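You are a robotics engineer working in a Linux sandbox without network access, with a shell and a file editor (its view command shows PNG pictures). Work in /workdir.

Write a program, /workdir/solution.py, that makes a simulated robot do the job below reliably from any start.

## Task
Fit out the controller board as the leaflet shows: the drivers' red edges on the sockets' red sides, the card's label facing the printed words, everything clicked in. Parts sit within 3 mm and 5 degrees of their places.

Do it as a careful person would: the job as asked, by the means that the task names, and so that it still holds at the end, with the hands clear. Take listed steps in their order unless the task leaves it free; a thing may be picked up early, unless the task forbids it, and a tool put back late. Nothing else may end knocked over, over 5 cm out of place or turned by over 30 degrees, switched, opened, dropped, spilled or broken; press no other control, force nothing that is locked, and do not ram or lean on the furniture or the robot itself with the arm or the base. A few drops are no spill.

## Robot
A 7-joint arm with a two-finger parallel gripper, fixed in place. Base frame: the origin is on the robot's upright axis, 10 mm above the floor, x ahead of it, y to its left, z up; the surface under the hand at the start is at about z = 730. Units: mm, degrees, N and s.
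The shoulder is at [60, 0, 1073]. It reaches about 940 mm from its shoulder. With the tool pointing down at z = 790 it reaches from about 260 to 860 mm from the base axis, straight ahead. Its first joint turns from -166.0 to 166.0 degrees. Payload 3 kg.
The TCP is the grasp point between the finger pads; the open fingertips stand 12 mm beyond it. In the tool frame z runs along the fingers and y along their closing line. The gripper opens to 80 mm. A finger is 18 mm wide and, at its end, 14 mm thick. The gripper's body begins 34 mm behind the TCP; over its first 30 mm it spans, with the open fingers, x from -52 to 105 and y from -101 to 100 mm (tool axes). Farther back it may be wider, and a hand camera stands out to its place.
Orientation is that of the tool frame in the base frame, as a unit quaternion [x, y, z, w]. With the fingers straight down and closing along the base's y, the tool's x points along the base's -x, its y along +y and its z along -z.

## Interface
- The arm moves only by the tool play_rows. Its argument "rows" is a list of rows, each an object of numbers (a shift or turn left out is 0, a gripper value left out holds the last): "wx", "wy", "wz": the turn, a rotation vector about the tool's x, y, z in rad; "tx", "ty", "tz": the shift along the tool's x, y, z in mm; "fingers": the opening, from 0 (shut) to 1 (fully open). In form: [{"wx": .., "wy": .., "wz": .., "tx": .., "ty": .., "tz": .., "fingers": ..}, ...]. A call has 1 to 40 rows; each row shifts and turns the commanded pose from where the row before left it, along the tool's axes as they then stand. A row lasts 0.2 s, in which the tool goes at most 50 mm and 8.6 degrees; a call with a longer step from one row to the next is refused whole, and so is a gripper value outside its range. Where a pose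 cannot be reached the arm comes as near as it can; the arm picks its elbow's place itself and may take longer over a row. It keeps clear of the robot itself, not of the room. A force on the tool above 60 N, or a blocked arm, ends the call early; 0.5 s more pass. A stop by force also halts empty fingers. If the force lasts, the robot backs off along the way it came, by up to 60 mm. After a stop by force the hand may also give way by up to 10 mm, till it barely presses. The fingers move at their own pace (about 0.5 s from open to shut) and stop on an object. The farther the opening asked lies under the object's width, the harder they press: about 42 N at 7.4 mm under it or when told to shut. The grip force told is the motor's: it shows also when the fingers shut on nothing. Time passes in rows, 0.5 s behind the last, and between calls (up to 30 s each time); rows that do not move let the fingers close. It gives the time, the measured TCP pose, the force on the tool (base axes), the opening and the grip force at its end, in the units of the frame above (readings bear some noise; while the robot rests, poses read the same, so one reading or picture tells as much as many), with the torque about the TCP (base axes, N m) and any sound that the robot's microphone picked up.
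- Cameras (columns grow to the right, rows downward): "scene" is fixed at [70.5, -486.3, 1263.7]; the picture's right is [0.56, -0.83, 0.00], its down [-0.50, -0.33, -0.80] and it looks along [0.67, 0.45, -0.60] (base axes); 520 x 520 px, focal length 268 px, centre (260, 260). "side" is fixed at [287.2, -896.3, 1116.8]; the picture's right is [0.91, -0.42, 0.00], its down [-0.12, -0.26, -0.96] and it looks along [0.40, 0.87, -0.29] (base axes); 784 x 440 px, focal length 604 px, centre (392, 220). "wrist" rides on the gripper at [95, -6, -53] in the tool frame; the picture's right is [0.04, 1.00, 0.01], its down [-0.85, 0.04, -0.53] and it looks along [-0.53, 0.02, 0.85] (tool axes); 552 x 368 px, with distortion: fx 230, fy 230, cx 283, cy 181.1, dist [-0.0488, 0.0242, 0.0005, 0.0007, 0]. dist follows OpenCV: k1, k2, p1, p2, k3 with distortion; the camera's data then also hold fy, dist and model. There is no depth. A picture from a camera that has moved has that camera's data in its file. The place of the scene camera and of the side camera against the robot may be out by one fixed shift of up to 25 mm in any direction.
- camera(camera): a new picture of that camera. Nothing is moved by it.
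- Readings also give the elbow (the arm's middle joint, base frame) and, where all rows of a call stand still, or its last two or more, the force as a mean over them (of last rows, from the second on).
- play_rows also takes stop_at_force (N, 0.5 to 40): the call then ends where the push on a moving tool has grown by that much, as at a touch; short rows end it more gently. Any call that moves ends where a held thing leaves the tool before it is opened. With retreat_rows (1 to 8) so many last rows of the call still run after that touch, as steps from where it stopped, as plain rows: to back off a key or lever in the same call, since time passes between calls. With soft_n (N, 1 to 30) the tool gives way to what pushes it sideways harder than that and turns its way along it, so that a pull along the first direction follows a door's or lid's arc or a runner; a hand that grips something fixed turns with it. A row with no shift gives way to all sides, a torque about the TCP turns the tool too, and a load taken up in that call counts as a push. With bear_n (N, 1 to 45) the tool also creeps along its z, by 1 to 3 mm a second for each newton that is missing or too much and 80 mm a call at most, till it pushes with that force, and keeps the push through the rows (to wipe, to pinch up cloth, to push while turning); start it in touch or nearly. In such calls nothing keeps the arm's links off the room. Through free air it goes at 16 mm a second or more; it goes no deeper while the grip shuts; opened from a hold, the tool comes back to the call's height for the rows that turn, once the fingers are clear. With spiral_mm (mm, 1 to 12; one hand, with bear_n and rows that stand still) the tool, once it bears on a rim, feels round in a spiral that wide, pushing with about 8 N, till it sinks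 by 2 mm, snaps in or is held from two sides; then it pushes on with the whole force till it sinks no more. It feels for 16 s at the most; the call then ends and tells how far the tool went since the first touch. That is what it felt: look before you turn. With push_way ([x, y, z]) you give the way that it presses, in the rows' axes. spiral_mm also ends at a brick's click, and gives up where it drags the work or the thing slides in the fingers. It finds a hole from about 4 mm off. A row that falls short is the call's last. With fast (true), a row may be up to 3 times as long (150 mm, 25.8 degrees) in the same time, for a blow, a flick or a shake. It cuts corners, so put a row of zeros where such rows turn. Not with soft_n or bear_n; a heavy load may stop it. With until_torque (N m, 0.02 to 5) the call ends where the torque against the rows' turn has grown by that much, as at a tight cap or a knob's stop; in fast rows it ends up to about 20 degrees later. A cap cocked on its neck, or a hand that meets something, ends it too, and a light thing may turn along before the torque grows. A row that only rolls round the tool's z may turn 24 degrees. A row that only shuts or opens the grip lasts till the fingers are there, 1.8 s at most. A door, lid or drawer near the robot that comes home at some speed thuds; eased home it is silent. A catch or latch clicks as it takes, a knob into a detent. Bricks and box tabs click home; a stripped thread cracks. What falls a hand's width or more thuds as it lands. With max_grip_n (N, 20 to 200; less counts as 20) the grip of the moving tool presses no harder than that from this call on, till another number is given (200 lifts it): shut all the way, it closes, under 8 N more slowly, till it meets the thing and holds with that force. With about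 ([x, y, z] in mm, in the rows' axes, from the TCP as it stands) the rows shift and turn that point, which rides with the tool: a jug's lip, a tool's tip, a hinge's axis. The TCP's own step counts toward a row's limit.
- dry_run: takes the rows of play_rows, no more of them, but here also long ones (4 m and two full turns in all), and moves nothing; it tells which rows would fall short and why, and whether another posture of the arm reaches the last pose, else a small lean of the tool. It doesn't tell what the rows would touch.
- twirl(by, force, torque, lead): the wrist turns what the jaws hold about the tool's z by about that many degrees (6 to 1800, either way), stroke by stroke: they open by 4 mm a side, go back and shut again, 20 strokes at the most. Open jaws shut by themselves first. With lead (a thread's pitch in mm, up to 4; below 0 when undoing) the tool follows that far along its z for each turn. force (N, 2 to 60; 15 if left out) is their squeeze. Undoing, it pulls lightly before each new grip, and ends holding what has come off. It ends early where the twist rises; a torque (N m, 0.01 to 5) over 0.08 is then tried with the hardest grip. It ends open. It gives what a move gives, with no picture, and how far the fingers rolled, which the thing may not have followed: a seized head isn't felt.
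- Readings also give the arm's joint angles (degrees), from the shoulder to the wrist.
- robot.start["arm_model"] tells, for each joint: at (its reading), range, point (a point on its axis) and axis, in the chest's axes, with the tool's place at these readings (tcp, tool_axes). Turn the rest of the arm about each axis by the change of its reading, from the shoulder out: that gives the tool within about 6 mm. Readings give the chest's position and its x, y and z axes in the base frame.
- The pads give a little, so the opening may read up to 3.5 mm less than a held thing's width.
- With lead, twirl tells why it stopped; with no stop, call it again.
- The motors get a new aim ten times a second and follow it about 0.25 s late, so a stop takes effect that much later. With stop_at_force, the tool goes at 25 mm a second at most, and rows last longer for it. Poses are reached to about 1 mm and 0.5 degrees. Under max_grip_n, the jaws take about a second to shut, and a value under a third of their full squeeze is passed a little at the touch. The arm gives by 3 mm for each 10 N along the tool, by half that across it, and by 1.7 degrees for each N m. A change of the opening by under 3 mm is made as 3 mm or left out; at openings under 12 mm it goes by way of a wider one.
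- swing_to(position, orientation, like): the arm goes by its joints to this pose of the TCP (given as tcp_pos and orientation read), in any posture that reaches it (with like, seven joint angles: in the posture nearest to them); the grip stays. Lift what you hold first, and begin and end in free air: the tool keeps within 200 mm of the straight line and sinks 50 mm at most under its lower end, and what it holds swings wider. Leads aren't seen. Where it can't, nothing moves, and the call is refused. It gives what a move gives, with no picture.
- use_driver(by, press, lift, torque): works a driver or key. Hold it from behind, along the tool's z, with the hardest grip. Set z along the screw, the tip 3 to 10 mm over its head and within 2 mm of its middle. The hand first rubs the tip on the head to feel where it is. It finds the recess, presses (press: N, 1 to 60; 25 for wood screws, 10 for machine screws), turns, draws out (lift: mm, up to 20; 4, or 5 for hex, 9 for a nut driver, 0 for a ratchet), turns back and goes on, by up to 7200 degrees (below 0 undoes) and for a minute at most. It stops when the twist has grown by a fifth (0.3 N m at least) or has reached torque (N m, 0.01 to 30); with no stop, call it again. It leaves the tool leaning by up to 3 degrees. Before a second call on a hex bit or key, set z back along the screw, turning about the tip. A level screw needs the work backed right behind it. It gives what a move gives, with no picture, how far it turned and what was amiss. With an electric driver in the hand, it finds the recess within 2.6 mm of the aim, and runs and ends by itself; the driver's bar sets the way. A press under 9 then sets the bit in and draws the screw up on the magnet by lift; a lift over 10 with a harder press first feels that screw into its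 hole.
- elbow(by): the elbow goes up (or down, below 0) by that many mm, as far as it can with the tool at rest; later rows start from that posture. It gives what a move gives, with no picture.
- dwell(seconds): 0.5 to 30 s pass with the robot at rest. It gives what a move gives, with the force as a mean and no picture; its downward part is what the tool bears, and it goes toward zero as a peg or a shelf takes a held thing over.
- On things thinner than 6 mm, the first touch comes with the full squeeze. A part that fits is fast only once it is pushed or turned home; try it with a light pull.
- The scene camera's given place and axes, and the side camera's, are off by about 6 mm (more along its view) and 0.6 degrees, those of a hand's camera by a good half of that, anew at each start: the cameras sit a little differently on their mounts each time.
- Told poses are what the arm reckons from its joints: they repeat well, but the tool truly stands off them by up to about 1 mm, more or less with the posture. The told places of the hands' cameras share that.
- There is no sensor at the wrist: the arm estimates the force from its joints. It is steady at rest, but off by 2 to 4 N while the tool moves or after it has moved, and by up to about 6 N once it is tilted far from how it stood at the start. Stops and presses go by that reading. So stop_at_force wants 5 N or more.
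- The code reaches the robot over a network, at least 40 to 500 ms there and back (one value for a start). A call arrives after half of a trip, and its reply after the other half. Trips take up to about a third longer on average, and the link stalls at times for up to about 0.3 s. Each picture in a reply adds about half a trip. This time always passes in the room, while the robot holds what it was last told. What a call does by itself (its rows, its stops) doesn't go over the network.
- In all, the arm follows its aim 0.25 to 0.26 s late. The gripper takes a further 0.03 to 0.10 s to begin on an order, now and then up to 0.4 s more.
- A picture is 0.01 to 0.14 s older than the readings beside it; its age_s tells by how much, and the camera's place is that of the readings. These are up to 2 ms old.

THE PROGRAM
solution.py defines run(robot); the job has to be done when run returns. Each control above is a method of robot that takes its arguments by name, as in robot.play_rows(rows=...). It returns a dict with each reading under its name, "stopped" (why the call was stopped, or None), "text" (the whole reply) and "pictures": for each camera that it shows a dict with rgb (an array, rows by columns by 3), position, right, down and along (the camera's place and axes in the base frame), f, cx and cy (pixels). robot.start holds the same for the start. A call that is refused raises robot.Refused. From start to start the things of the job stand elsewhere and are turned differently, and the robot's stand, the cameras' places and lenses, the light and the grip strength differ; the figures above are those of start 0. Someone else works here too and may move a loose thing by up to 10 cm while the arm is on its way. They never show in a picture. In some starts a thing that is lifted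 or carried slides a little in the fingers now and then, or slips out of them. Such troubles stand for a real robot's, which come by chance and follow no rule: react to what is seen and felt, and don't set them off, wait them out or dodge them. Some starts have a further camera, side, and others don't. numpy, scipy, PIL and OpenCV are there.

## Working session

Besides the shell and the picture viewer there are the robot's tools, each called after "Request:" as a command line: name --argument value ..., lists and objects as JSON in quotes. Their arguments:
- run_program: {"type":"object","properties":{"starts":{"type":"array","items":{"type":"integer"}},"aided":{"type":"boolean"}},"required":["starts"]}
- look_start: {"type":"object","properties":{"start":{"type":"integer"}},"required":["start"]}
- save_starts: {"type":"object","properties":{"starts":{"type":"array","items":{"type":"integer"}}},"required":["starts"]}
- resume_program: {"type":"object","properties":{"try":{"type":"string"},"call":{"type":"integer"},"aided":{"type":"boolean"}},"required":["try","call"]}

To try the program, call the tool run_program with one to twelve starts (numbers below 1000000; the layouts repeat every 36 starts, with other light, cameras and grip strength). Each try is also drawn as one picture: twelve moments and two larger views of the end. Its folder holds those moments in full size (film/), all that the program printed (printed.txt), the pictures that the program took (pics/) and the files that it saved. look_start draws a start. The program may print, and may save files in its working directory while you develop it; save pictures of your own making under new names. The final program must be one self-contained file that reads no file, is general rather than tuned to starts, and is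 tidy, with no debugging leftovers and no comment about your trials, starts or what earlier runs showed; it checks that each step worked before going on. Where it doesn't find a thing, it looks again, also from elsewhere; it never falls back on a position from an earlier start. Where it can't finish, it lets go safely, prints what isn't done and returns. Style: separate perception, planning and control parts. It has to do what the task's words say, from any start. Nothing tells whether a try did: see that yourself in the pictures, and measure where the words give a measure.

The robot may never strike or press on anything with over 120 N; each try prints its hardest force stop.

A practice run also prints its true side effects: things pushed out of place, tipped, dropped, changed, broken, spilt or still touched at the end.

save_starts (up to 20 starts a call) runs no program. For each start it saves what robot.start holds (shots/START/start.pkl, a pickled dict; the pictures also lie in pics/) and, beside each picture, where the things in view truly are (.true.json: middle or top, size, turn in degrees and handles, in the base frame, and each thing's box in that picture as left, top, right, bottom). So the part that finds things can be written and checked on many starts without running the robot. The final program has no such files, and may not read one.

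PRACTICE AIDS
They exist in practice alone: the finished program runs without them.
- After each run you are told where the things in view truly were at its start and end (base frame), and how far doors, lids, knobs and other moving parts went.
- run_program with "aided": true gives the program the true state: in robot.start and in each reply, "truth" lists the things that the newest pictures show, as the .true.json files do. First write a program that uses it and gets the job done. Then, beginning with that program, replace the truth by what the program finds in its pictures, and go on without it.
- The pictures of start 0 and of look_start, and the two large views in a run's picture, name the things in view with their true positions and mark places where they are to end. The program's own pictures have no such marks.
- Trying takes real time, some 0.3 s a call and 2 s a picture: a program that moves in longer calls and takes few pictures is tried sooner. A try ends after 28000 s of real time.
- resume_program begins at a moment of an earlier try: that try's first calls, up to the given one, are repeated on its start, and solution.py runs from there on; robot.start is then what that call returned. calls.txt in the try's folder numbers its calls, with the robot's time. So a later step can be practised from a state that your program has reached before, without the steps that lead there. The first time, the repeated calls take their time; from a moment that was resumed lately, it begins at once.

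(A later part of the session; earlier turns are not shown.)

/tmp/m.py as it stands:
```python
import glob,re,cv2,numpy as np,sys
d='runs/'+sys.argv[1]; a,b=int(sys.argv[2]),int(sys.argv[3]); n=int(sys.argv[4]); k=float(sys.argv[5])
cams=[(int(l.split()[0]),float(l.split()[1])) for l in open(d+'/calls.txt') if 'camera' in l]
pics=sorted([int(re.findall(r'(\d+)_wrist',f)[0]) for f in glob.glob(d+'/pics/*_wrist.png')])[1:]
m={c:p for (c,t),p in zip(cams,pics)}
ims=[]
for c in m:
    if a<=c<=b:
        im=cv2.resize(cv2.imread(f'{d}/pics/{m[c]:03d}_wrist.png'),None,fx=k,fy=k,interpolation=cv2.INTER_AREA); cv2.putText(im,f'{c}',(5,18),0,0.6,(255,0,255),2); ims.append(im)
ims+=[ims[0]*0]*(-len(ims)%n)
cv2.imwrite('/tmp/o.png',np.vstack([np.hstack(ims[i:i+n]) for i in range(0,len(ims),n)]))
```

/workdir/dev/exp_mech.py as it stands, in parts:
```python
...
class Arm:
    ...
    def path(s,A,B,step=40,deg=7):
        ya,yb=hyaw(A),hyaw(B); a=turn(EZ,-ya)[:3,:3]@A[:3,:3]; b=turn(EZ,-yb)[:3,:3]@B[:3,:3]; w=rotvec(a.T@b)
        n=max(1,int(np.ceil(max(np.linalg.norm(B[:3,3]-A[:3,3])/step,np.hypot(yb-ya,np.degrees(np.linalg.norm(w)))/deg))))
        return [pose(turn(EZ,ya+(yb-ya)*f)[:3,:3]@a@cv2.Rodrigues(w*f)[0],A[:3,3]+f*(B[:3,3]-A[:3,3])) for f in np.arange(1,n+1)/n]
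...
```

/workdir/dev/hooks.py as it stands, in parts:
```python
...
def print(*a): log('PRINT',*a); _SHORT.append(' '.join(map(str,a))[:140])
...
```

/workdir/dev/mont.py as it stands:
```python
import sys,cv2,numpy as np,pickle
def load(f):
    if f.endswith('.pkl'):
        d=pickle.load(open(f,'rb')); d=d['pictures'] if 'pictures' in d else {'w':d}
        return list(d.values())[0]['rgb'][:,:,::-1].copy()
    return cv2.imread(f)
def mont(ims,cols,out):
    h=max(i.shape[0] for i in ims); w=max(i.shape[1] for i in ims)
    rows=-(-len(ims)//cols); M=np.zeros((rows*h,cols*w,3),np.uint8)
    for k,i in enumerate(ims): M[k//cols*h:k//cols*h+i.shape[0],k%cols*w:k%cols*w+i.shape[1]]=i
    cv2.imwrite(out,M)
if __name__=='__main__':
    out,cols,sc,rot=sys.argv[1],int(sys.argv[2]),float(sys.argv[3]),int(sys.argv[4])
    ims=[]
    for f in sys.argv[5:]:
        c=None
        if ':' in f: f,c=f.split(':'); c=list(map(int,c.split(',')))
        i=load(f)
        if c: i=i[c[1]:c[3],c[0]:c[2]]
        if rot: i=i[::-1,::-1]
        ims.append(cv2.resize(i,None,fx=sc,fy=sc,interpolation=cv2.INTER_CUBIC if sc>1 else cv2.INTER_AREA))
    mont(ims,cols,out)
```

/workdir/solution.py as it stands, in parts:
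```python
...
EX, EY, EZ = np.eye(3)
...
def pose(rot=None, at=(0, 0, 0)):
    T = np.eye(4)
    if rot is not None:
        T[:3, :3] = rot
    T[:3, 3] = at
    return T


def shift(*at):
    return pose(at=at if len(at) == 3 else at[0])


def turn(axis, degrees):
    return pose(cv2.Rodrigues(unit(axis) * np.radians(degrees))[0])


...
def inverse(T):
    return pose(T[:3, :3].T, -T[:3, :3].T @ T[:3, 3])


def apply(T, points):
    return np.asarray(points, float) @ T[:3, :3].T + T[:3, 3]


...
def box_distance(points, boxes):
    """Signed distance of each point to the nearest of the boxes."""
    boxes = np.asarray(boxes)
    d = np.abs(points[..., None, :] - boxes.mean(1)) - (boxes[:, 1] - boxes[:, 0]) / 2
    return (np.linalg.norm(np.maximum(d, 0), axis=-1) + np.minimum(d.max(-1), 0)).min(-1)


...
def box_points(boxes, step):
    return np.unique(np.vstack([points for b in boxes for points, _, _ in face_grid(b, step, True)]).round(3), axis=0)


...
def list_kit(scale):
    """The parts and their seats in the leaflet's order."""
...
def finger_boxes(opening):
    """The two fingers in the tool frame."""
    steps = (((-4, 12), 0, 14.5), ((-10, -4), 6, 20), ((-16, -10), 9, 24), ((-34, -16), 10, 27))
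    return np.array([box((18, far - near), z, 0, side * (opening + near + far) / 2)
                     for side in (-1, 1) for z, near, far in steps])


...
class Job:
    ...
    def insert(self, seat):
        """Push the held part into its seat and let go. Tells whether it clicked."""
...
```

View /tmp/o.png

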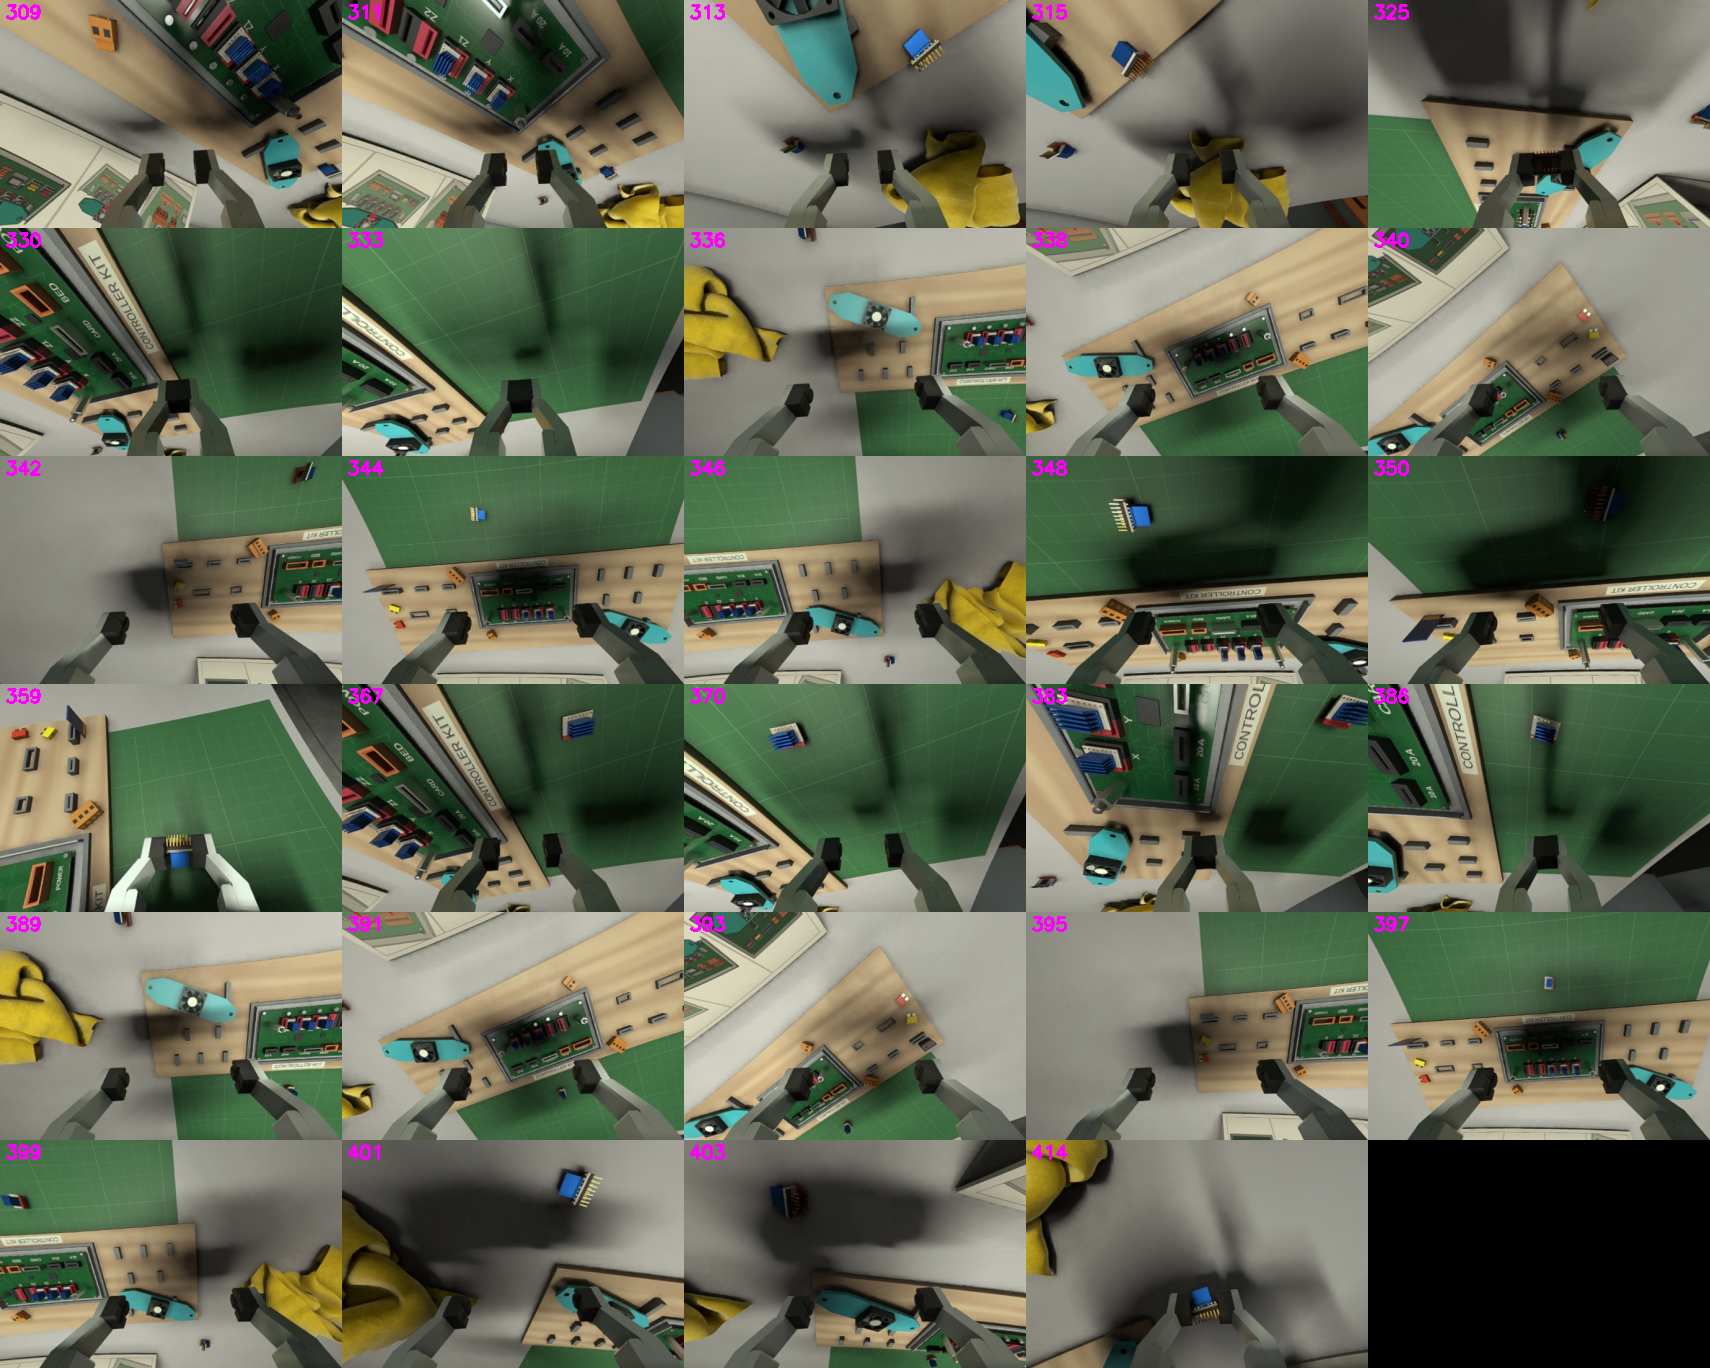

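```bash
cd /workdir && cat dev/lib.py | head -20; cat dev/py; cat > /tmp/t.py <<'E'
import sys; sys.path.insert(0,'/workdir')
from solution import *
np.set_printoptions(precision=1,suppress=True)
T=pose(Rotation.from_quat([0.81,-0.352,0.431,0.183]).as_matrix(),[485.8,194.9,759.0])
parts,seats=list_kit(1.04)
sh=parts[0].shape
for yaw in (-49,41):
    P=shift(513,220,747)@turn(EZ,yaw)@shift(-sh.middle)
    pts=apply(inverse(T)@P,box_points(sh.boxes,0.7))
    d=box_distance(pts,finger_boxes(28.9)); print(yaw,d.min(),pts[d.argmin()], 'top',apply(P,sh.corners)[:,2].max(), apply(P,sh.corners)[:,2].min())
print(np.degrees(np.arctan2(-T[2,0],-T[2,2])))
E
python3 /tmp/t.py; sed -n '/^class Survey/,/^def /p' src/30_parts.py | head -150
```

```text
import glob,sys,pickle,time,json
sys.path.insert(0,'/workdir/dev')
_src=''.join(open(f).read() for f in sorted(glob.glob('/workdir/src/*.py')))
open('/tmp/all.py','w').write(_src)
exec(compile(_src,'/tmp/all.py','exec'))
np.set_printoptions(precision=2,suppress=True,linewidth=200)
from mont import mont
from truths import things
RUNS=sorted(glob.glob('/workdir/runs/02[01]_start*/data.pkl'),key=lambda f:int(f.split('start')[1].split('/')[0]))
def load(f):
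    d=pickle.load(open(f,'rb')); d['n']=int(f.split('start')[1].split('/')[0])
    for e in d['data']:
        e['view']=View(e['picture'],e['tool'],e['width'],d['mount']); e['view'].raw=e['picture']['rgb']
    return d
def crop(v,c,mm=22,size=120):
    uv=v.project(np.array(c,float)); r=v.focal[0]*mm/apply(inverse(v.pose),c)[2]; k=size/2/r
    A=np.array([[k,0,size/2-k*uv[0]],[0,k,size/2-k*uv[1]]])
    return cv2.warpAffine(np.ascontiguousarray(v.raw[:,:,::-1]),A,(size,size),flags=cv2.INTER_CUBIC),A
#!/bin/bash
PYTHONPATH=$PYTHONPATH:/workdir/dev OMP_NUM_THREADS=1 OPENBLAS_NUM_THREADS=1 exec python "$@"
-49 -0.24102374472137278 [ -8.8 -28.2  11.4] top 758.96 735.04
41 -1.7343397196488457 [ -4.2 -32.7  -5.7] top 758.96 735.04
-55.86212448833913
```

```bash
cd /workdir && python3 /tmp/m.py 038_start496 589 680 5 0.62; grep -n "class Survey" -A95 src/*.py | cut -d- -f3- | cut -c1-125
```

```text
src/35_world.py:109:class Survey:
    """Where, seen from many views, colours show that nothing known accounts for."""
    GRID = 4

    def __init__(self, views, world, colours, around=None, half=(600, 330)):
        self.views, self.world = views, world
        middle = 0 if around is None else apply(inverse(world.kit.pose), around) * [1, 1, 0]
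        self.floor = floor_grid(half, self.GRID) + middle
        self.points = apply(world.kit.pose, self.floor + np.arange(-6, 37, 6)[:, None, None, None] * EZ)
        self.layers, self.pixels, self.weights = [], [], []
        for view in views:
            evidence = Evidence(view, world, world.known(), (view.eye[2] - world.table) / view.focal[0])
            layers = {colour: np.maximum(evidence.of(colour), 0) ** 2 for colour in colours}
            layers[None] = evidence.strange()
            self.layers.append({key: cv2.GaussianBlur(np.uint8(255 * layer), (0, 0), 2)[::2, ::2].copy()
                                for key, layer in layers.items()})
            shown = evidence.open[::2, ::2]
            pixels = [np.ravel_multi_index(np.array(view.pixel(view.project(level))) // 2, shown.shape)
                      for level in self.points]
            nearness = np.float16([1e4 / ((level - view.eye) ** 2).sum(-1) for level in self.points])
            self.pixels.append(np.array(pixels, np.min_scalar_type(shown.size)))
            self.weights.append(nearness * shown.flat[self.pixels[-1]])

    def votes(self, colour):
        votes, total = np.float32(0), np.float32(0.05)
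        for layers, pixels, weight in zip(self.layers, self.pixels, map(np.float32, self.weights)):
            votes, total = votes + weight * layers[colour].ravel()[pixels], total + weight
        return votes / (255 * total)

    def strike_out(self, thing):
        for view, layers in zip(self.views, self.layers) if thing.pose is not None else ():
            mask = view.cover(thing.pose, thing.shape.boxes, 7)[::2, ::2]
            for layer in layers.values():
                layer[mask] = 0

    def places(self, part, count):
        """The points where a part's colour shows most."""
        votes = self.votes(part.colour)
        flat = votes.max(0)
        labels, _ = ndimage.label(flat > 0.3)
        too_large = (np.bincount(labels.ravel())[labels] > 16 * (part.shape.radius / self.GRID) ** 2) & (labels > 0)
        flat = flat * ~ndimage.binary_dilation(too_large, iterations=2)
        flat = ndimage.gaussian_filter(flat, 11 if part.kind == "fan" else 0.7)
        peaks = map(tuple, np.argwhere((flat == ndimage.maximum_filter(flat, 7)) & (flat > 0.015)))
        points = (self.points[3 if part.kind == "fan" else votes[:, row, column].argmax(), row, column]
                  for row, column in sorted(peaks, key=lambda at: -flat[at]))
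        return list(itertools.islice((point for point in points if len(best_views(self.views, point, 2)) > 1), count))

    def sight(self, part, count):
        """The best fit of a part at the places where its colour shows most, or None."""
        sightings = []
        for point in self.places(part, count):
            sightings.append(Finder(best_views(self.views, point, 4), self.world, part, point).search())
            if sightings[-1].merit > LEAST_MERIT[part.kind] + 0.2:
                break
        return max(sightings, key=lambda sighting: sighting.merit, default=None)

    def heaps(self):
        """Large unknown things, such as a cloth, as steps that rise toward their middle."""
        labels, _ = ndimage.label(ndimage.binary_opening(self.votes(None)[0] > 0.6, iterations=2))
        large = ndimage.binary_fill_holes((labels > 0) & (np.bincount(labels.ravel())[labels] * self.GRID ** 2 > 2500))
        inside, blocks = ndimage.distance_transform_edt(ndimage.binary_dilation(large, iterations=2)) * self.GRID, []
        for (depth, height), row in itertools.product(((0, 30), (14, 60), (30, 90)), range(0, len(inside), 3)):
            for (run,) in ndimage.find_objects(ndimage.label(inside[row] > depth)[0]):
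                low, high = self.floor[row, run.start], self.floor[row, run.stop - 1]
                blocks.append((None, np.array([low - [2, 6, 9], high + [2, 6, height - 9]])))
        return Thing(Shape((blocks, []), 1.0), self.world.kit.pose) if blocks else Thing(None)


SEARCH_ORDER = ("teal", "blue", "orange", "navy", "red", "yellow")
LEAST_MERIT = {"driver": 0.95, "fuse": 1.05, "card": 0.9, "plug": 1.2, "fan": 1.0}


def red_side(views, world, seat):
    """-1 or 1: the side of a driver's socket, along the controller's x, that is red."""
    def redness(side):
        strip = world.scale * np.array([(side * 3, y, -2.5) for y in (-6, 0, 6)])
        points = apply(world.board.pose, seat.home[:3, 3] + strip)
        colours = np.vstack([view.rgb[view.pixel(view.project(points[view.sees(points)]))] for view in views])
        return hues(colours)[:, 0].mean()

    return max((-1, 1), key=redness)


def colour_misses(views, world, part):
    """Whether the views show bare floor where a part is thought to be."""
    views = [view for view in views
             if view.sees(part.middle + 15 * sphere_points(8)).all() and np.linalg.norm(view.eye - part.middle) < 300]
    if not views:
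        return False
    score, area = PoseScore(views, world, world.known(part), part.shape, part.middle).at(part.pose)
    return score < -0.55 * area
```

View /tmp/o.png

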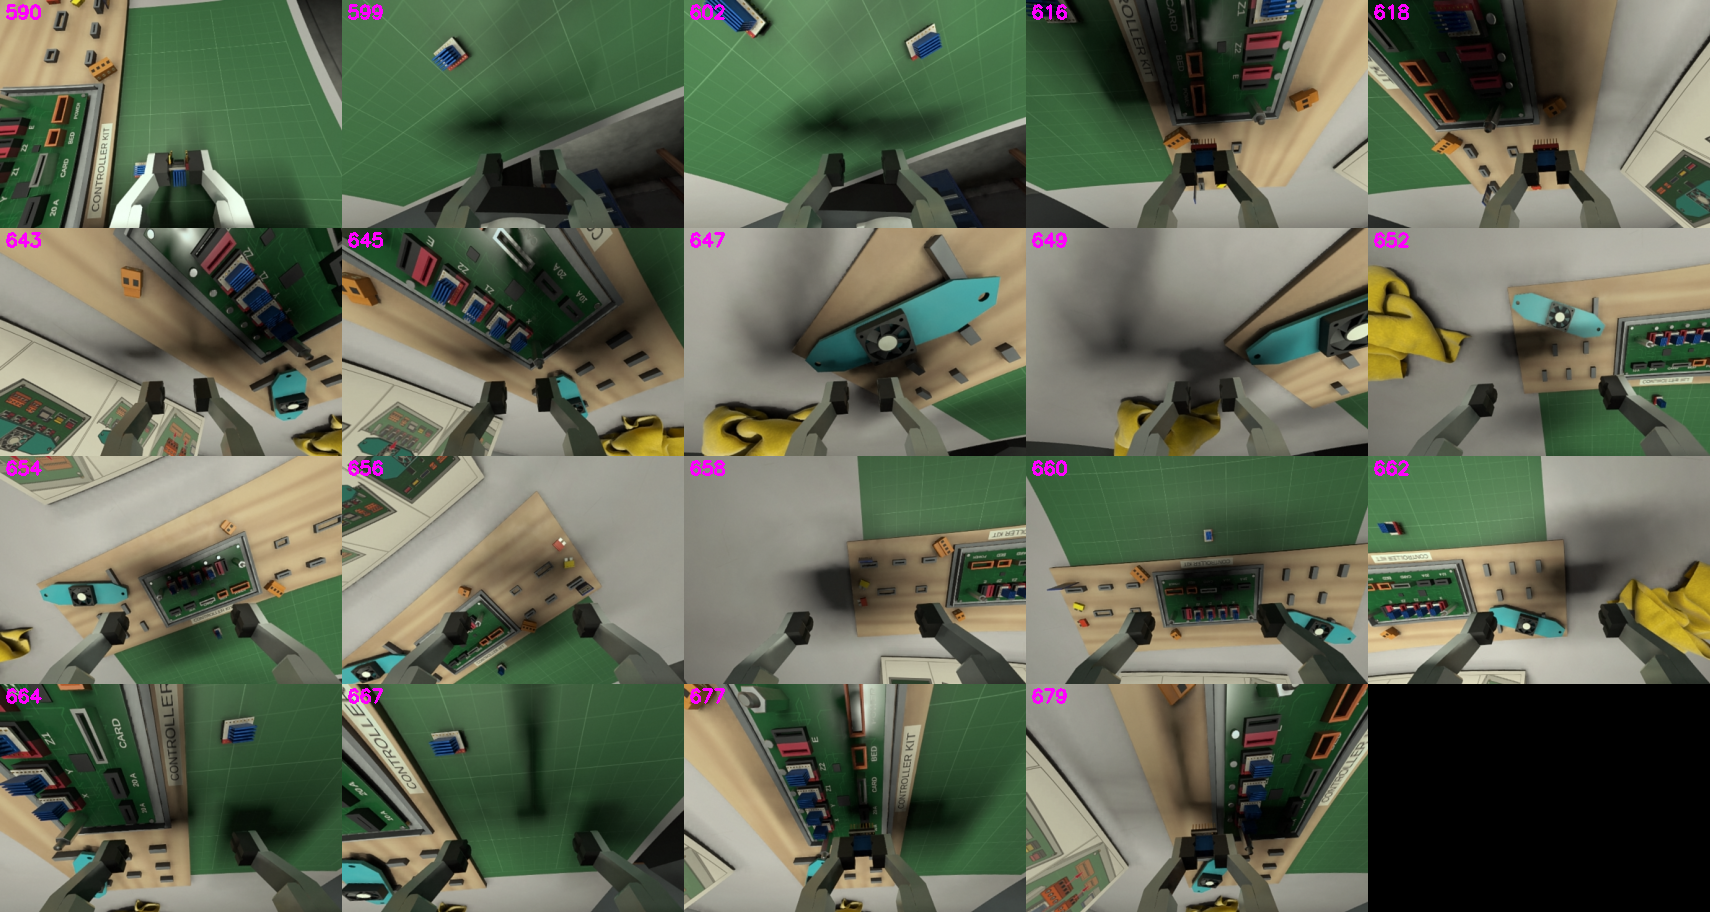

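```bash
cd /workdir && cmp solution.py dev/final_v1.py.txt && echo restored; cat src/*.py dev/hooks.py > solution.py; cat dev/lg; sed -n '/^class Finder/,$p' src/30_parts.py
```

```text
restored
#!/bin/bash
# usage: lg RUN [from] [to]
sed -e 's/play_rows \["stopped in row \([0-9]*\): the force on the tool changed.*line,[^]]*\]/touch r\1/' -e 's/"stopped in row [0-9]*: the force on the tool changed.*line,[^]]*\]/touch]/' -e 's/TRUE off/T/' -e 's/  */ /g' /workdir/runs/$1/log.txt | cut -c1-${W:-170} | sed -n "${2:-1},${3:-\$}p"
class Finder:
    """Fits a part to some views of the place round a point."""

    def __init__(self, views, world, part, point):
        self.views, self.world, self.part, self.point, self.shape = views, world, part, point, part.shape
        self.score = PoseScore(views, world, world.known(part), part.shape, point)

    def search(self):
        """The likeliest of all poses."""
        levels = self.world.levels(self.part)
        poses = self.score.climb(*first_guesses(self.part, self.point, levels), CLIMB)
        best, area = self.score.at(poses[0])
        guesses = [(T, True) for T in self.world.slots(self.part)
                   if np.linalg.norm(apply(T, self.shape.middle) - self.point) < 15]
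        for T in (T for T in poses if self.score.at(T)[0] > best - 0.2 * area):
            guesses.append((T, False))
            low = apply(T, self.shape.corners)[:, 2].min()
            for face, floor, way in itertools.product(self.shape.rests, levels, BOTH_WAYS):
                if angle(T[:3, :3] @ face, -EZ) < 32 and abs(low - floor) < 7:
                    middle = apply(T, self.shape.middle)
                    flat = rested(self.shape, shift(middle) @ way @ shift(-middle) @ T, face, floor)
                    new = not any(resting and np.less(gap(flat @ twin, U), (1.2, 8)).all()
                                  for U, resting in guesses for twin in self.part.ways)
                    if new and (way is not HALF_TURN or self.score.at(flat)[0] > best - 0.4 * area):
                        guesses.append((flat, True))
        return max((self.refine(T, resting, area) for T, resting in guesses), key=lambda sighting: sighting.merit)

    def refine(self, T, resting, area=None, loyalty=0.0):
        """Fit the edges from a pose and rate the result. The other way round is taken if it fits better by loyalty."""
        score, area = self.score, area or self.score.at(T)[1]
        sigma = (2, 2, 0.15, 0.2, 0.2, 6) if resting else (2, 2, 2, 8, 8, 6)
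        for reaches in ((4, 3), (2.5, 2, 1.5)):
            if len(self.part.ways) == 1:
                T = max(T, T @ HALF_TURN,
                        key=lambda U: score.at(U)[0] / area + 0.5 * score.pattern(U) + loyalty * (U is T))
            T, edges = fit_edges(self.views, self.shape, T, reaches, sigma, others=score.near)
        hull = apply(T, np.vstack([self.shape.corners, self.shape.skin.points]))
        air = min([hull[:, 2].min() - self.world.table]
                  + [box_distance(apply(inverse(U), hull), boxes).min() for U, boxes in score.near])
        slotted = angle(T[:3, 2], EZ) < 20 and any(gap(T, slot)[0] < 7 for slot in self.world.slots(self.part))
        adrift = -3 if slotted else np.clip(abs(air) - 0.8, 0, 6)
        colour, pattern = score.at(T)[0] / area, score.pattern(T)
        merit = colour + 0.5 * pattern + edges + 0.1 * resting - 0.07 * adrift - 1.5 * score.spill(T, self.part.colour)
        return Sighting(merit, T, resting, colour, pattern, edges)


def find_hold(views, world, part, hold):
    """How a part sits in the fingers, from views while holding it: as before, unless a slide fits clearly better."""
    middle = apply(hold, part.shape.middle)
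    slides = floor_grid((4, 8), 1).reshape(-1, 3)[:, [0, 2, 1]] + 8 * EZ
    merits = -0.015 * np.linalg.norm(slides * [3, 0, 0.7], axis=1)
    for view in views:
        score = PoseScore([view], world, world.known(part), part.shape, apply(view.tool, middle + 4 * EZ))
        rots = np.tile((view.tool @ hold)[:3, :3], (len(slides), 1, 1))
        area = max(score.at(view.tool @ hold)[1], 80)
        merits += score(rots, apply(view.tool, middle + slides))[0] / area / len(views)

    def rating(k):
        in_hand = [view.in_tool_frame() for view in views]
        sigma = (0.2, 0.2, 0.2, 0.3, 0.6, 0.3)
        return merits[k] + fit_edges(in_hand, part.shape, shift(slides[k]) @ hold, (2.5, 2, 1.5), sigma)[1]

    best, still = merits.argmax(), np.abs(slides).sum(1).argmin()
    slid = np.linalg.norm(slides[best]) > 1.5 and rating(best) > rating(still) + 0.05
    return shift(slides[best]) @ hold if slid else hold
```

Request:
run_program --starts '[496]' --aided true

```text
start 496: the program ran to its end; ended at 1559 s after 1081 calls; force stops 0; side effects: none; picture: runs/040_start496/film.png
truly, at the start (base frame, mm): stepper driver middle [390.0, 476.0, 751.0], turned 156.0 degrees; stepper driver middle [437.0, 527.0, 751.0], turned -35.0 degrees; stepper driver middle [374.0, 374.0, 743.0], turned -92.0 degrees; stepper driver middle [595.0, 512.0, 747.0], turned -160.0 degrees; stepper driver middle [564.0, 573.0, 747.0], turned 113.0 degrees; red fuse middle [819.0, 129.0, 747.0], turned -128.0 degrees; yellow fuse middle [788.0, 107.0, 747.0], turned -77.0 degrees; memory card middle [745.0, 76.0, 760.0], turned 133.0 degrees; two-way terminal plug middle [718.0, 299.0, 751.0], turned -17.0 degrees; four-way terminal plug middle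 [648.0, 167.0, 751.0], turned -102.0 degrees; fan bracket middle [519.0, 503.0, 761.0], turned 111.0 degrees; yellow towel middle [324.0, 713.0, 761.0], its own corners [[278.0, 807.0, 744.0], [260.0, 679.0, 737.0], [388.0, 607.0, 739.0], [328.0, 782.0, 751.0]], 20% lying open
truly, at the end (base frame, mm): stepper driver middle [615.0, 334.0, 767.0], turned -47.0 degrees; stepper driver middle [647.0, 300.0, 767.0], turned -47.0 degrees; stepper driver middle [599.0, 350.0, 767.0], turned -47.0 degrees; stepper driver middle [631.0, 317.0, 767.0], turned -47.0 degrees; stepper driver middle [663.0, 283.0, 767.0], turned -47.0 degrees; red fuse middle [549.0, 330.0, 765.0], turned 133.0 degrees; yellow fuse middle [571.0, 308.0, 765.0], turned -47.0 degrees; memory card middle [594.0, 282.0, 769.0], turned -47.0 degrees; two-way terminal plug middle [616.0, 260.0, 765.0], turned 133.0 degrees; four-way terminal plug middle [638.0, 236.0, 765.0], turned 133.0 degrees; fan bracket middle [631.0, 317.0, 790.0], turned 133.0 degrees; controller board middle [614.0, 301.0, 767.0], turned -47.0 degrees; controller kit board middle [631.0, 317.0, 745.0], turned -47.0 degrees; controller leaflet middle [858.0, 485.0, 869.0], turned -52.0 degrees
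driver 3: part slipped out | red fuse: part slipped out | search | yellow fuse: part slipped out | All parts are clicked in. [sim 1559s real 1593s cpu 139s calls 1081 pics 165 rss 256]
```

```bash
cd /workdir && cat src/*.py > solution.py; W=175 dev/lg 040_start496 | grep -E "search driver|SEARCH|FIT|PRINT" | head -48
```

```text
[30 46s] SEARCH ['driver', 'driver', 'driver', 'driver', 'driver', 'fuser', 'fusey', 'card', 'plug2', 'plug4', 'fan']
[45 74s] search driver ev 1 v [10, 15, 1, 11] at [-281.5 32.8 6.7] tilt 104 m 1.59 c 0.41 p 0.56 e 0.81 rest T [-0.3 0.8 0.5] tilt 104
[45 74s] search driver ev 2 v [15, 10, 14, 6] at [-212.7 -118.4 -1.6] tilt 103 m 1.43 c 0.41 p 0.69 e 0.57 rest T [0.2 0.2 0.2] tilt 104
[45 74s] search driver ev 3 v [10, 5, 11, 15] at [-227.8 155.7 2.7] tilt 180 m 1.44 c 0.35 p 0.63 e 0.67 rest T [ 0.1 -0.5 0.5] tilt 180
[45 74s] search driver ev 4 v [15, 10, 7, 9] at [-276.2 -35.9 6.9] tilt 104 m 1.46 c 0.33 p 0.54 e 0.76 rest T [0.1 1. 0.7] tilt 104
[45 74s] search driver ev 5 v [2, 9] at [ 17.4 -244.5 46.4] tilt 163 m -0.18 c 0.13 p 0.08 e 0.40 free T [ 65.2 -253.9 48.2] tilt 104
[45 74s] search driver ev 6 v [2, 9] at [ 24.9 -241.2 46.8] tilt 131 m -0.14 c 0.19 p 0.08 e 0.27 free T [ 72.7 -257.1 48.6] tilt 104
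[45 74s] search driver ev 7 v [5, 10, 11, 6] at [-162.5 137.3 2.5] tilt 180 m 1.30 c 0.19 p 0.49 e 0.76 rest T [0.3 0.2 0.3] tilt 180
[45 74s] FIT driver 1
[49 91s] search driver ev 13 v [16, 17] at [-213.7 -118.5 -1.5] tilt 104 m 1.80 c 0.57 p 0.71 e 0.77 rest T [-0.4 -0. 0.3] tilt 104
[73 121s] search driver ev 16 v [19, 20] at [ -4.1 -159.8 -1.5] tilt 104 m 1.78 c 0.56 p 0.76 e 0.73 rest T [-0.2 -0.2 0.3] tilt 104
[107 168s] search driver ev 19 v [22, 23] at [ -1.2 -160.9 2.6] tilt 0 m 1.75 c 0.62 p 0.70 e 0.68 rest T [-0.1 -0. 0.4] tilt 0
[143 220s] FIT driver 2
[147 226s] search driver ev 23 v [28, 29] at [-276.6 -36.1 6.8] tilt 104 m 1.89 c 0.57 p 0.74 e 0.85 rest T [-0.1 -0.9 0.6] tilt 104
[169 258s] search driver ev 26 v [31, 32] at [ 2.1 -160.1 2.5] tilt 0 m 1.97 c 0.65 p 0.73 e 0.85 rest T [ 0.3 -0. 0.3] tilt 0
[203 304s] FIT driver 3
[207 310s] search driver ev 30 v [37, 38] at [-162.4 137.1 2.7] tilt 180 m 1.57 c 0.46 p 0.61 e 0.71 rest T [ 0.5 -0.5 0.5] tilt 180
[229 343s] search driver ev 33 v [40, 41] at [ -1.5 -162.5 0.8] tilt 104 m 1.74 c 0.56 p 0.64 e 0.76 rest T [0.3 0.5 0.6] tilt 104
[252 379s] search driver ev 36 v [43, 44] at [ 2.4 -158.3 2.7] tilt 0 m 2.00 c 0.66 p 0.73 e 0.87 rest T [-0. 0.5 0.5] tilt 0
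[262 393s] PRINT driver 3: the part slipped out; trying again.
[267 399s] search driver ev 38 v [45, 46] at [-41.6 -72.9 9.1] tilt 104 m 0.94 c 0.35 p 0.43 e 0.42 rest T [ 1.9 8.5 -2.1] tilt 0
[267 399s] search driver ev 39 v [46, 45] at [-36.4 -79.5 11.3] tilt 0 m 1.92 c 0.63 p 0.71 e 0.83 rest T [0.7 0.1 0.1] tilt 0
[272 406s] search driver ev 40 v [47, 48] at [-35.3 -79.1 11.4] tilt 0 m 1.70 c 0.56 p 0.62 e 0.72 rest T [0.8 0.1 0.2] tilt 0
[307 454s] FIT driver 4
[311 460s] search driver ev 44 v [53, 54] at [-281.2 33. 6.8] tilt 104 m 1.82 c 0.52 p 0.75 e 0.83 rest T [ 0.1 -0.3 0.5] tilt 104
[333 494s] search driver ev 47 v [56, 57] at [ -3.1 -160.3 -1.4] tilt 104 m 1.90 c 0.54 p 0.73 e 0.90 rest T [-0. -0.6 0.3] tilt 104
[357 526s] search driver ev 50 v [59, 60] at [ 2.7 -161.1 2.6] tilt 0 m 1.91 c 0.65 p 0.73 e 0.79 rest T [ 0.4 -0.4 0.4] tilt 0
[393 573s] FIT driver 5
[397 580s] search driver ev 54 v [65, 66] at [-228.4 154.6 2.6] tilt 180 m 1.59 c 0.48 p 0.61 e 0.70 rest T [ 0.8 -0.5 0.3] tilt 180
[417 611s] search driver ev 57 v [68, 69] at [ -4. -160.4 0.4] tilt 104 m 1.73 c 0.54 p 0.63 e 0.77 rest T [-0.2 0.3 0.2] tilt 104
[439 645s] search driver ev 60 v [71, 72] at [ -0.8 -160.6 2.9] tilt 0 m 1.87 c 0.65 p 0.72 e 0.76 rest T [ 0.8 -0.2 0.7] tilt 0
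[478 699s] FIT the red fuse
[575 810s] PRINT the red fuse: the part slipped out; trying again.
[582 819s] SEARCH ['card']
[636 904s] FIT the yellow fuse
[688 984s] PRINT the yellow fuse: the part slipped out; trying again.
[796 1135s] FIT the card
[886 1267s] FIT the two-way plug
[965 1385s] FIT the four-way plug
[1046 1503s] FIT the fan
[1081 1559s] PRINT All parts are clicked in.
```

```bash
cd /workdir && sed -n '/^class Evidence/,/^def first_guesses/p' src/30_parts.py; sed -n 1,108p src/35_world.py
```

```text
class Evidence:
    """For each pixel of a view: how well a material fits it, against what is known to lie there."""

    def __init__(self, view, world, known, cell):
        self.hue, self.saturation, value = world.palette.hsv(view.rgb)
        self.noise = 2 / (value + 5)
        fits = {name: self.tinted(hue, 0, 0.8 * saturation, 1.12 * saturation)
                for name, (hue, saturation, _) in world.palette.floors.items()}
        fits["wood"] *= view.cover(world.kit.pose, world.kit.shape.boxes[:1], 4)
        fits["pcb"] *= view.cover(world.board.pose, world.board.shape.boxes[:1], 4)
        albedo = np.array([floor[2] for floor in world.palette.floors.values()])[np.argmax(list(fits.values()), 0)]
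        light = np.where(view.clear, value / albedo, np.median(value / albedo))
        light = cv2.medianBlur(np.uint8(np.clip(128 * light, 4, 255)), 2 * int(22 / cell) + 1) / np.float32(128)
        self.brightness = value / (light * world.palette.floors["wood"][2])
        fits["table"] *= ~view.cover(world.kit.pose, world.kit.shape.boxes[:1], -2)
        self.floor = np.max([fit * within(value / (light * world.palette.floors[name][2]), 0.6, 1.5, 0.1)
                             for name, fit in fits.items()], 0)
        self.open, self.taken, self.cache = view.clear.copy(), np.zeros_like(value), {}
        for thing in known:
            for material in set(thing.shape.materials) - {"wood", "pcb"}:
                mask = view.cover(thing.pose, thing.shape.boxes[[m == material for m in thing.shape.materials]], 1.0)
                if material is None:
                    self.open &= ~mask
                elif mask.any():
                    self.taken = np.maximum(self.taken, mask * self.fit(material))

    def tinted(self, hue, spread, pale, full):
        apart = np.radians(np.maximum(np.abs(wrap(self.hue - np.float32(hue))) - spread, 0))
        return (within(self.saturation * np.cos(apart), pale, full, 0.04 + self.noise)
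                * within(self.saturation * np.sin(apart), 0, 0, 0.03 + self.noise))

    def fit(self, material):
        if material not in self.cache:
            *tint, dark, bright = SHADES[material]
            fit = self.tinted(*tint) * within(self.brightness, dark, bright, 0.08)
            self.cache[material] = np.maximum(fit, 0.55 * self.fit("black")) if material == "navy" else fit
        return self.cache[material]

    def strange(self):
        return self.open * (1 - np.maximum(self.floor, self.taken))

    def of(self, material):
        """From -1, the bare floor, to 1, this material and nothing known."""
        fit, explained = self.fit(material), np.maximum(self.floor, self.taken)
        vote = (fit - explained - 0.4 * (1 - fit) * (1 - explained)) * (1 - 0.6 * self.taken) * self.open
        return np.float32(0.15 + 0.3 * vote if material == "gold" else vote) * self.open


class PoseScore:
    """How well a shape at many poses near a point covers its colours in some views."""

    def __init__(self, views, world, known, shape, point):
        self.shape, self.point, self.cell = shape, point, max(0.55, shape.radius / 70)
        near = [(thing.pose, thing.boxes_near(point, shape.radius + 35)) for thing in known]
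        self.near = [(T, boxes) for T, boxes in near if len(boxes)]
        self.cuts = [view.cut_out(point, shape.radius + 20, self.cell) for view in views]
        self.evidence = [Evidence(cut, world, known, self.cell) for cut in self.cuts]
        self.sharp = [[evidence.of(material) for material in shape.skin.materials] for evidence in self.evidence]
        self.blur(0.5)

    def blur(self, pixels):
        self.maps = [np.array([cv2.GaussianBlur(image, (0, 0), pixels) for image in images]) for images in self.sharp]

    def __call__(self, rots, middles, unhidden=itertools.repeat(True)):
        """The area that fits less the area that does not, and the whole area shown, for each pose."""
        skin, score, area = self.shape.skin, 0, 0
        points = np.float32(skin.points - self.shape.middle).T
        for cut, maps, free in zip(self.cuts, self.maps, unhidden):
            sight, size = cut.eye - middles, maps.shape[1]
            side = np.float32(unit(np.einsum("ni,nij->nj", sight, rots)))
            weight = np.maximum(side @ skin.areas.T, 0) * skin.shows[(side @ skin.SIDES.T).argmax(1)] * free
            q = (np.float32(cut.pose[:3, :3].T @ rots).reshape(-1, 3) @ points).reshape(len(rots), 3, -1)
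            q -= np.float32(sight @ cut.pose[:3, :3])[..., None]
            uv = np.clip(q[:, :2] * (np.float32(cut.focal[0]) / q[:, 2:]) + size / 2, 0, size - 1).astype(np.int32)
            votes = maps.ravel()[(np.int32(skin.material) * size + uv[:, 1]) * size + uv[:, 0]]
            nearness = ((cut.eye - self.point) ** 2).sum() / (sight ** 2).sum(1) / len(self.cuts)
            score, area = score + nearness * (weight * votes).sum(1), area + nearness * weight.sum(1)
        return score, area

    def unhidden(self, T):
        """For each view, the patches of the skin that no known thing hides."""
        points = apply(T, self.shape.skin.points)
        return [~hidden(points, cut.eye, self.near, 1.2) for cut in self.cuts]

    def at(self, T):
        score, area = self(T[None, :3, :3], apply(T, self.shape.middle)[None], self.unhidden(T))
        return score[0], max(area[0], 30)

    def pattern(self, T):
        """How alike the pattern of colours on the shape's skin is to the drawing's, from -1 to 1."""
        skin, sums = self.shape.skin, np.zeros(3)
        drawn = hues([COLOURS[material] for material in skin.materials])[skin.material] * [1, 1, 4]
        for cut, free in zip(self.cuts, self.unhidden(T)):
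            side = unit(apply(inverse(T), cut.eye) - self.shape.middle)
            pixel = cut.pixel(cut.project(apply(T, skin.points)))
            shows = skin.shows[(skin.SIDES @ side).argmax()] * cut.clear[pixel] * free
            weight = np.maximum(skin.areas @ side, 0) * shows + 1e-9
            a, b = (tones - np.average(tones, 0, weight) for tones in (drawn, hues(cut.rgb[pixel]) * [1, 1, 4]))
            sums += [weight @ product.sum(1) for product in (a * b, a * a + 0.01, b * b + 0.01)]
        return sums[0] / np.sqrt(sums[1] * sums[2])

    def spill(self, T, colour):
        """How much of a colour shows just outside the shape's outline."""
        rings = [cut.cover(T, self.shape.boxes, 5) & ~cut.cover(T, self.shape.boxes, 1.5) for cut in self.cuts]
        k = self.shape.skin.materials.index(colour)
        return sum((maps[k][ring] > 0.5).sum() for maps, ring in zip(self.sharp, rings)) / (np.sum(rings) + 1)

    def climb(self, rots, middles, stages):
        """Random steps uphill from many poses, fewer and finer stage by stage. Gives poses, the best first."""
        dice = np.random.default_rng(0)
        for keep, tries, mm, degrees, blur, rounds in stages:
            self.blur(blur)
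            scores = np.concatenate([self(rots[i:i + 400], middles[i:i + 400])[0] for i in range(0, len(rots), 400)])
            best = distinct(rots, middles, scores, keep)
            rots, middles = rots[best], middles[best]
            for _ in range(rounds):
                steps = dice.normal(size=(len(rots), tries, 6))
                steps *= dice.uniform(0, 1, (len(rots), tries, 2)).repeat(3, -1)
                steps[:, 0] = 0
                turned = Rotation.from_rotvec(np.radians(degrees) * steps[..., 3:].reshape(-1, 3)).as_matrix()
                rots = turned @ rots.repeat(tries, 0)
                middles = (middles[:, None] + mm * steps[..., :3]).reshape(-1, 3)
                best = self(rots, middles)[0].reshape(-1, tries).argmax(1) + np.arange(0, len(rots), tries)
                rots, middles = rots[best], middles[best]
        best = distinct(rots, middles, self(rots, middles)[0], len(rots))
        return [pose(rots[i], middles[i] - rots[i] @ self.shape.middle) for i in best]


def distinct(rots, middles, scores, count):
    """Indices of the best poses that are not alike."""
    left, chosen = np.argsort(-scores), []
    while len(left) and len(chosen) < count:
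        chosen.append(left[0])
        alike = (rots[left] * rots[left[0]]).sum((1, 2)) > 1 + 2 * np.cos(np.radians(22))
        left = left[~(alike & (np.linalg.norm(middles[left] - middles[left[0]], axis=1) < 5))]
    return chosen


ALL_TURNS = Rotation.random(1500, random_state=0).as_matrix()
CLIMB = ((70, 10, 2.0, 14, 2.5, 3), (24, 16, 1.3, 9, 1.5, 4), (6, 40, 0.7, 5, 0.7, 5))


def lay(face, T=np.eye(4)):
    """T's orientation after the least turn that brings a face's outward normal straight down."""
    normal = T[:3, :3] @ face
    axis = np.cross(normal, -EZ)
    return turn(axis if np.linalg.norm(axis) > 1e-6 else EX, angle(normal, -EZ)) @ pose(T[:3, :3])


def rested(shape, T, face, floor):
    """The shape lying on a face on a level floor, its middle where it is at T."""
    flat = lay(face, T)
    at = apply(T, shape.middle) - apply(flat, shape.middle)
    return shift(*at[:2], floor - apply(flat, shape.corners)[:, 2].min()) @ flat


def first_guesses(part, point, levels):


def find_leaflet(views, kit, table):
    """The pose of the leaflet behind the kit: where its eight pictures show as dark patches."""
    cell = 7
    sheet = floor_grid((210, 120), cell) + [0, 130, 0]
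    template = np.float32(np.any([(np.abs(sheet[..., :2] - (x, y)) < (w / 2, h / 2)).all(-1)
                                  for x, y, w, h in LEAFLET_PICTURES], 0))
    template -= template.mean()
    strip = floor_grid((650, 120), cell) + [0, 130, 0]
    inks = []
    for view in views:
        grey = view.rgb.mean(-1) + 5
        paper = cv2.morphologyEx(grey, cv2.MORPH_CLOSE, np.ones((61, 61), np.uint8))
        inks.append(np.float32((np.clip(1 - grey / paper, 0, 0.3) - 0.12) * view.clear))
    best = (-np.inf, None)
    for y, yaw in itertools.product(range(125, 330, 5), range(-21, 22, 2)):
        foot = kit @ shift(100, y, table - kit[2, 3]) @ turn(EZ, yaw)
        points = apply(foot @ turn(EX, LEAFLET_SLOPE), strip)
        likeness = cv2.matchTemplate(sum(view.sample(view.project(points), ink) for view, ink in zip(views, inks)),
                                     template, cv2.TM_CCORR)[0]
        if likeness.max() > best[0]:
            best = (likeness.max(), foot @ shift(cell * (likeness.argmax() - len(likeness) // 2), 0, 0))
    return best[1]


def best_views(views, point, count):
    """Near views of a point from different sides."""
    left, chosen = [view for view in views if view.sees(point + 12 * sphere_points(8)).mean() > 0.7], []

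    def worth(view):
        apart = min([35] + [angle(view.eye - point, other.eye - point) for other in chosen])
        return apart / np.linalg.norm(view.eye - point) ** 2

    while left and len(chosen) < count:
        chosen.append(max(left, key=worth))
        left.remove(chosen[-1])
    return chosen


class World:
    """What is known of the things on the table."""

    def __init__(self, views, kit, scale):
        self.scale, self.table = scale, kit[2, 3] - 9 * scale
        self.palette = Palette(views, kit, scale)
        self.kit = Thing(Shape(draw_kit(), scale, 2.5), kit)
        self.board = Thing(Shape(draw_controller(), scale, 2.0), kit)
        self.leaflet, self.heaps = Thing(Shape(draw_leaflet(), 1.0, 50), find_leaflet(views[:2], kit, self.table)), None
        self.parts, self.seats = list_kit(scale)
        for seat in self.seats[:len(DRIVER_SOCKETS)]:
            seat.home = seat.home @ turn(EZ, 90 + 90 * red_side(views, self, seat))

    def known(self, *but):
        things = (self.kit, self.board, self.leaflet, self.heaps, *self.parts)
        return [thing for thing in things if thing and thing.pose is not None and thing not in but]

    def loose(self, *but):
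        return [part for part in self.parts if part.pose is not None and not part.seated and part not in but]

    def levels(self, part):
        """Heights at which a part's foot may rest: on the table, on the wood, in or on its holder."""
        return [self.table + self.scale * z for z in (0, 9, *{"fan": [18.7], "fuse": [10.5]}.get(part.kind, []))]

    def stands(self, kind):
        """Poses of a part in the kit's holders for its kind."""
        places = {"fuse": FUSE_STANDS, "card": [CARD_STAND]}.get(kind, [])
        return [self.kit.pose @ shift(self.scale * np.array(at)) for at in places]

    def home(self, seat):
        return self.board.pose @ seat.home

    def slots(self, part):
        """Poses of a part in the holders and the free seats that take it."""
        homes = [self.home(seat) for seat in self.seats if seat.shape is part.shape and not seat.part]
        return self.stands(part.kind) + homes

    def in_seat(self, part, seat):
        """Whether a part stands in or on a seat the right way round, home or not."""
        return any(np.less(gap(part.pose @ way, self.home(seat)), (seat.depth + 1, 20)).all() for way in part.ways)

    def beyond(self, thing, point):
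        """How far a point lies outside the ground plan of the kit or the controller; below 0 it lies inside."""
        local, (low, high) = apply(inverse(thing.pose), point), thing.shape.boxes[0]
        return np.maximum(low - local, local - high)[:2].max()

    def move_kit(self, T):
        """Slide the kit over the table to the place and heading of T, with the parts on it."""
        T = shift(*T[:2, 3], self.kit.pose[2, 3]) @ turn(EZ, heading(T[:3, 0]))
        for part in self.parts:
            if part.pose is not None and self.beyond(self.kit, part.middle) < 0:
                part.pose = T @ inverse(self.kit.pose) @ part.pose
        self.kit.pose = self.board.pose = T

    def follow(self, views, point):
        """Follow a slide of the kit, with all that lies on it, by its edges round a point. Tells whether they show."""
        parts = [(part.pose, part.shape.boxes) for part in self.parts if part.pose is not None]
        near, far = (self.board, self.kit) if self.beyond(self.board, point) < 10 else (self.kit, self.board)
        for leeway in (8, 24):
            slide, score = find_slide(views, (near, far), point, leeway, parts)
            T, share = fit_edges(views, near.shape, slide @ near.pose, (2.5, 1.5), (1, 1, 0.01, 0.001, 0.001, 0.3),
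                                 others=[(slide @ far.pose, far.shape.boxes), *parts])
            if score > 0.06 and share > 0.35:
                self.move_kit(T)
                return True
        return False
```

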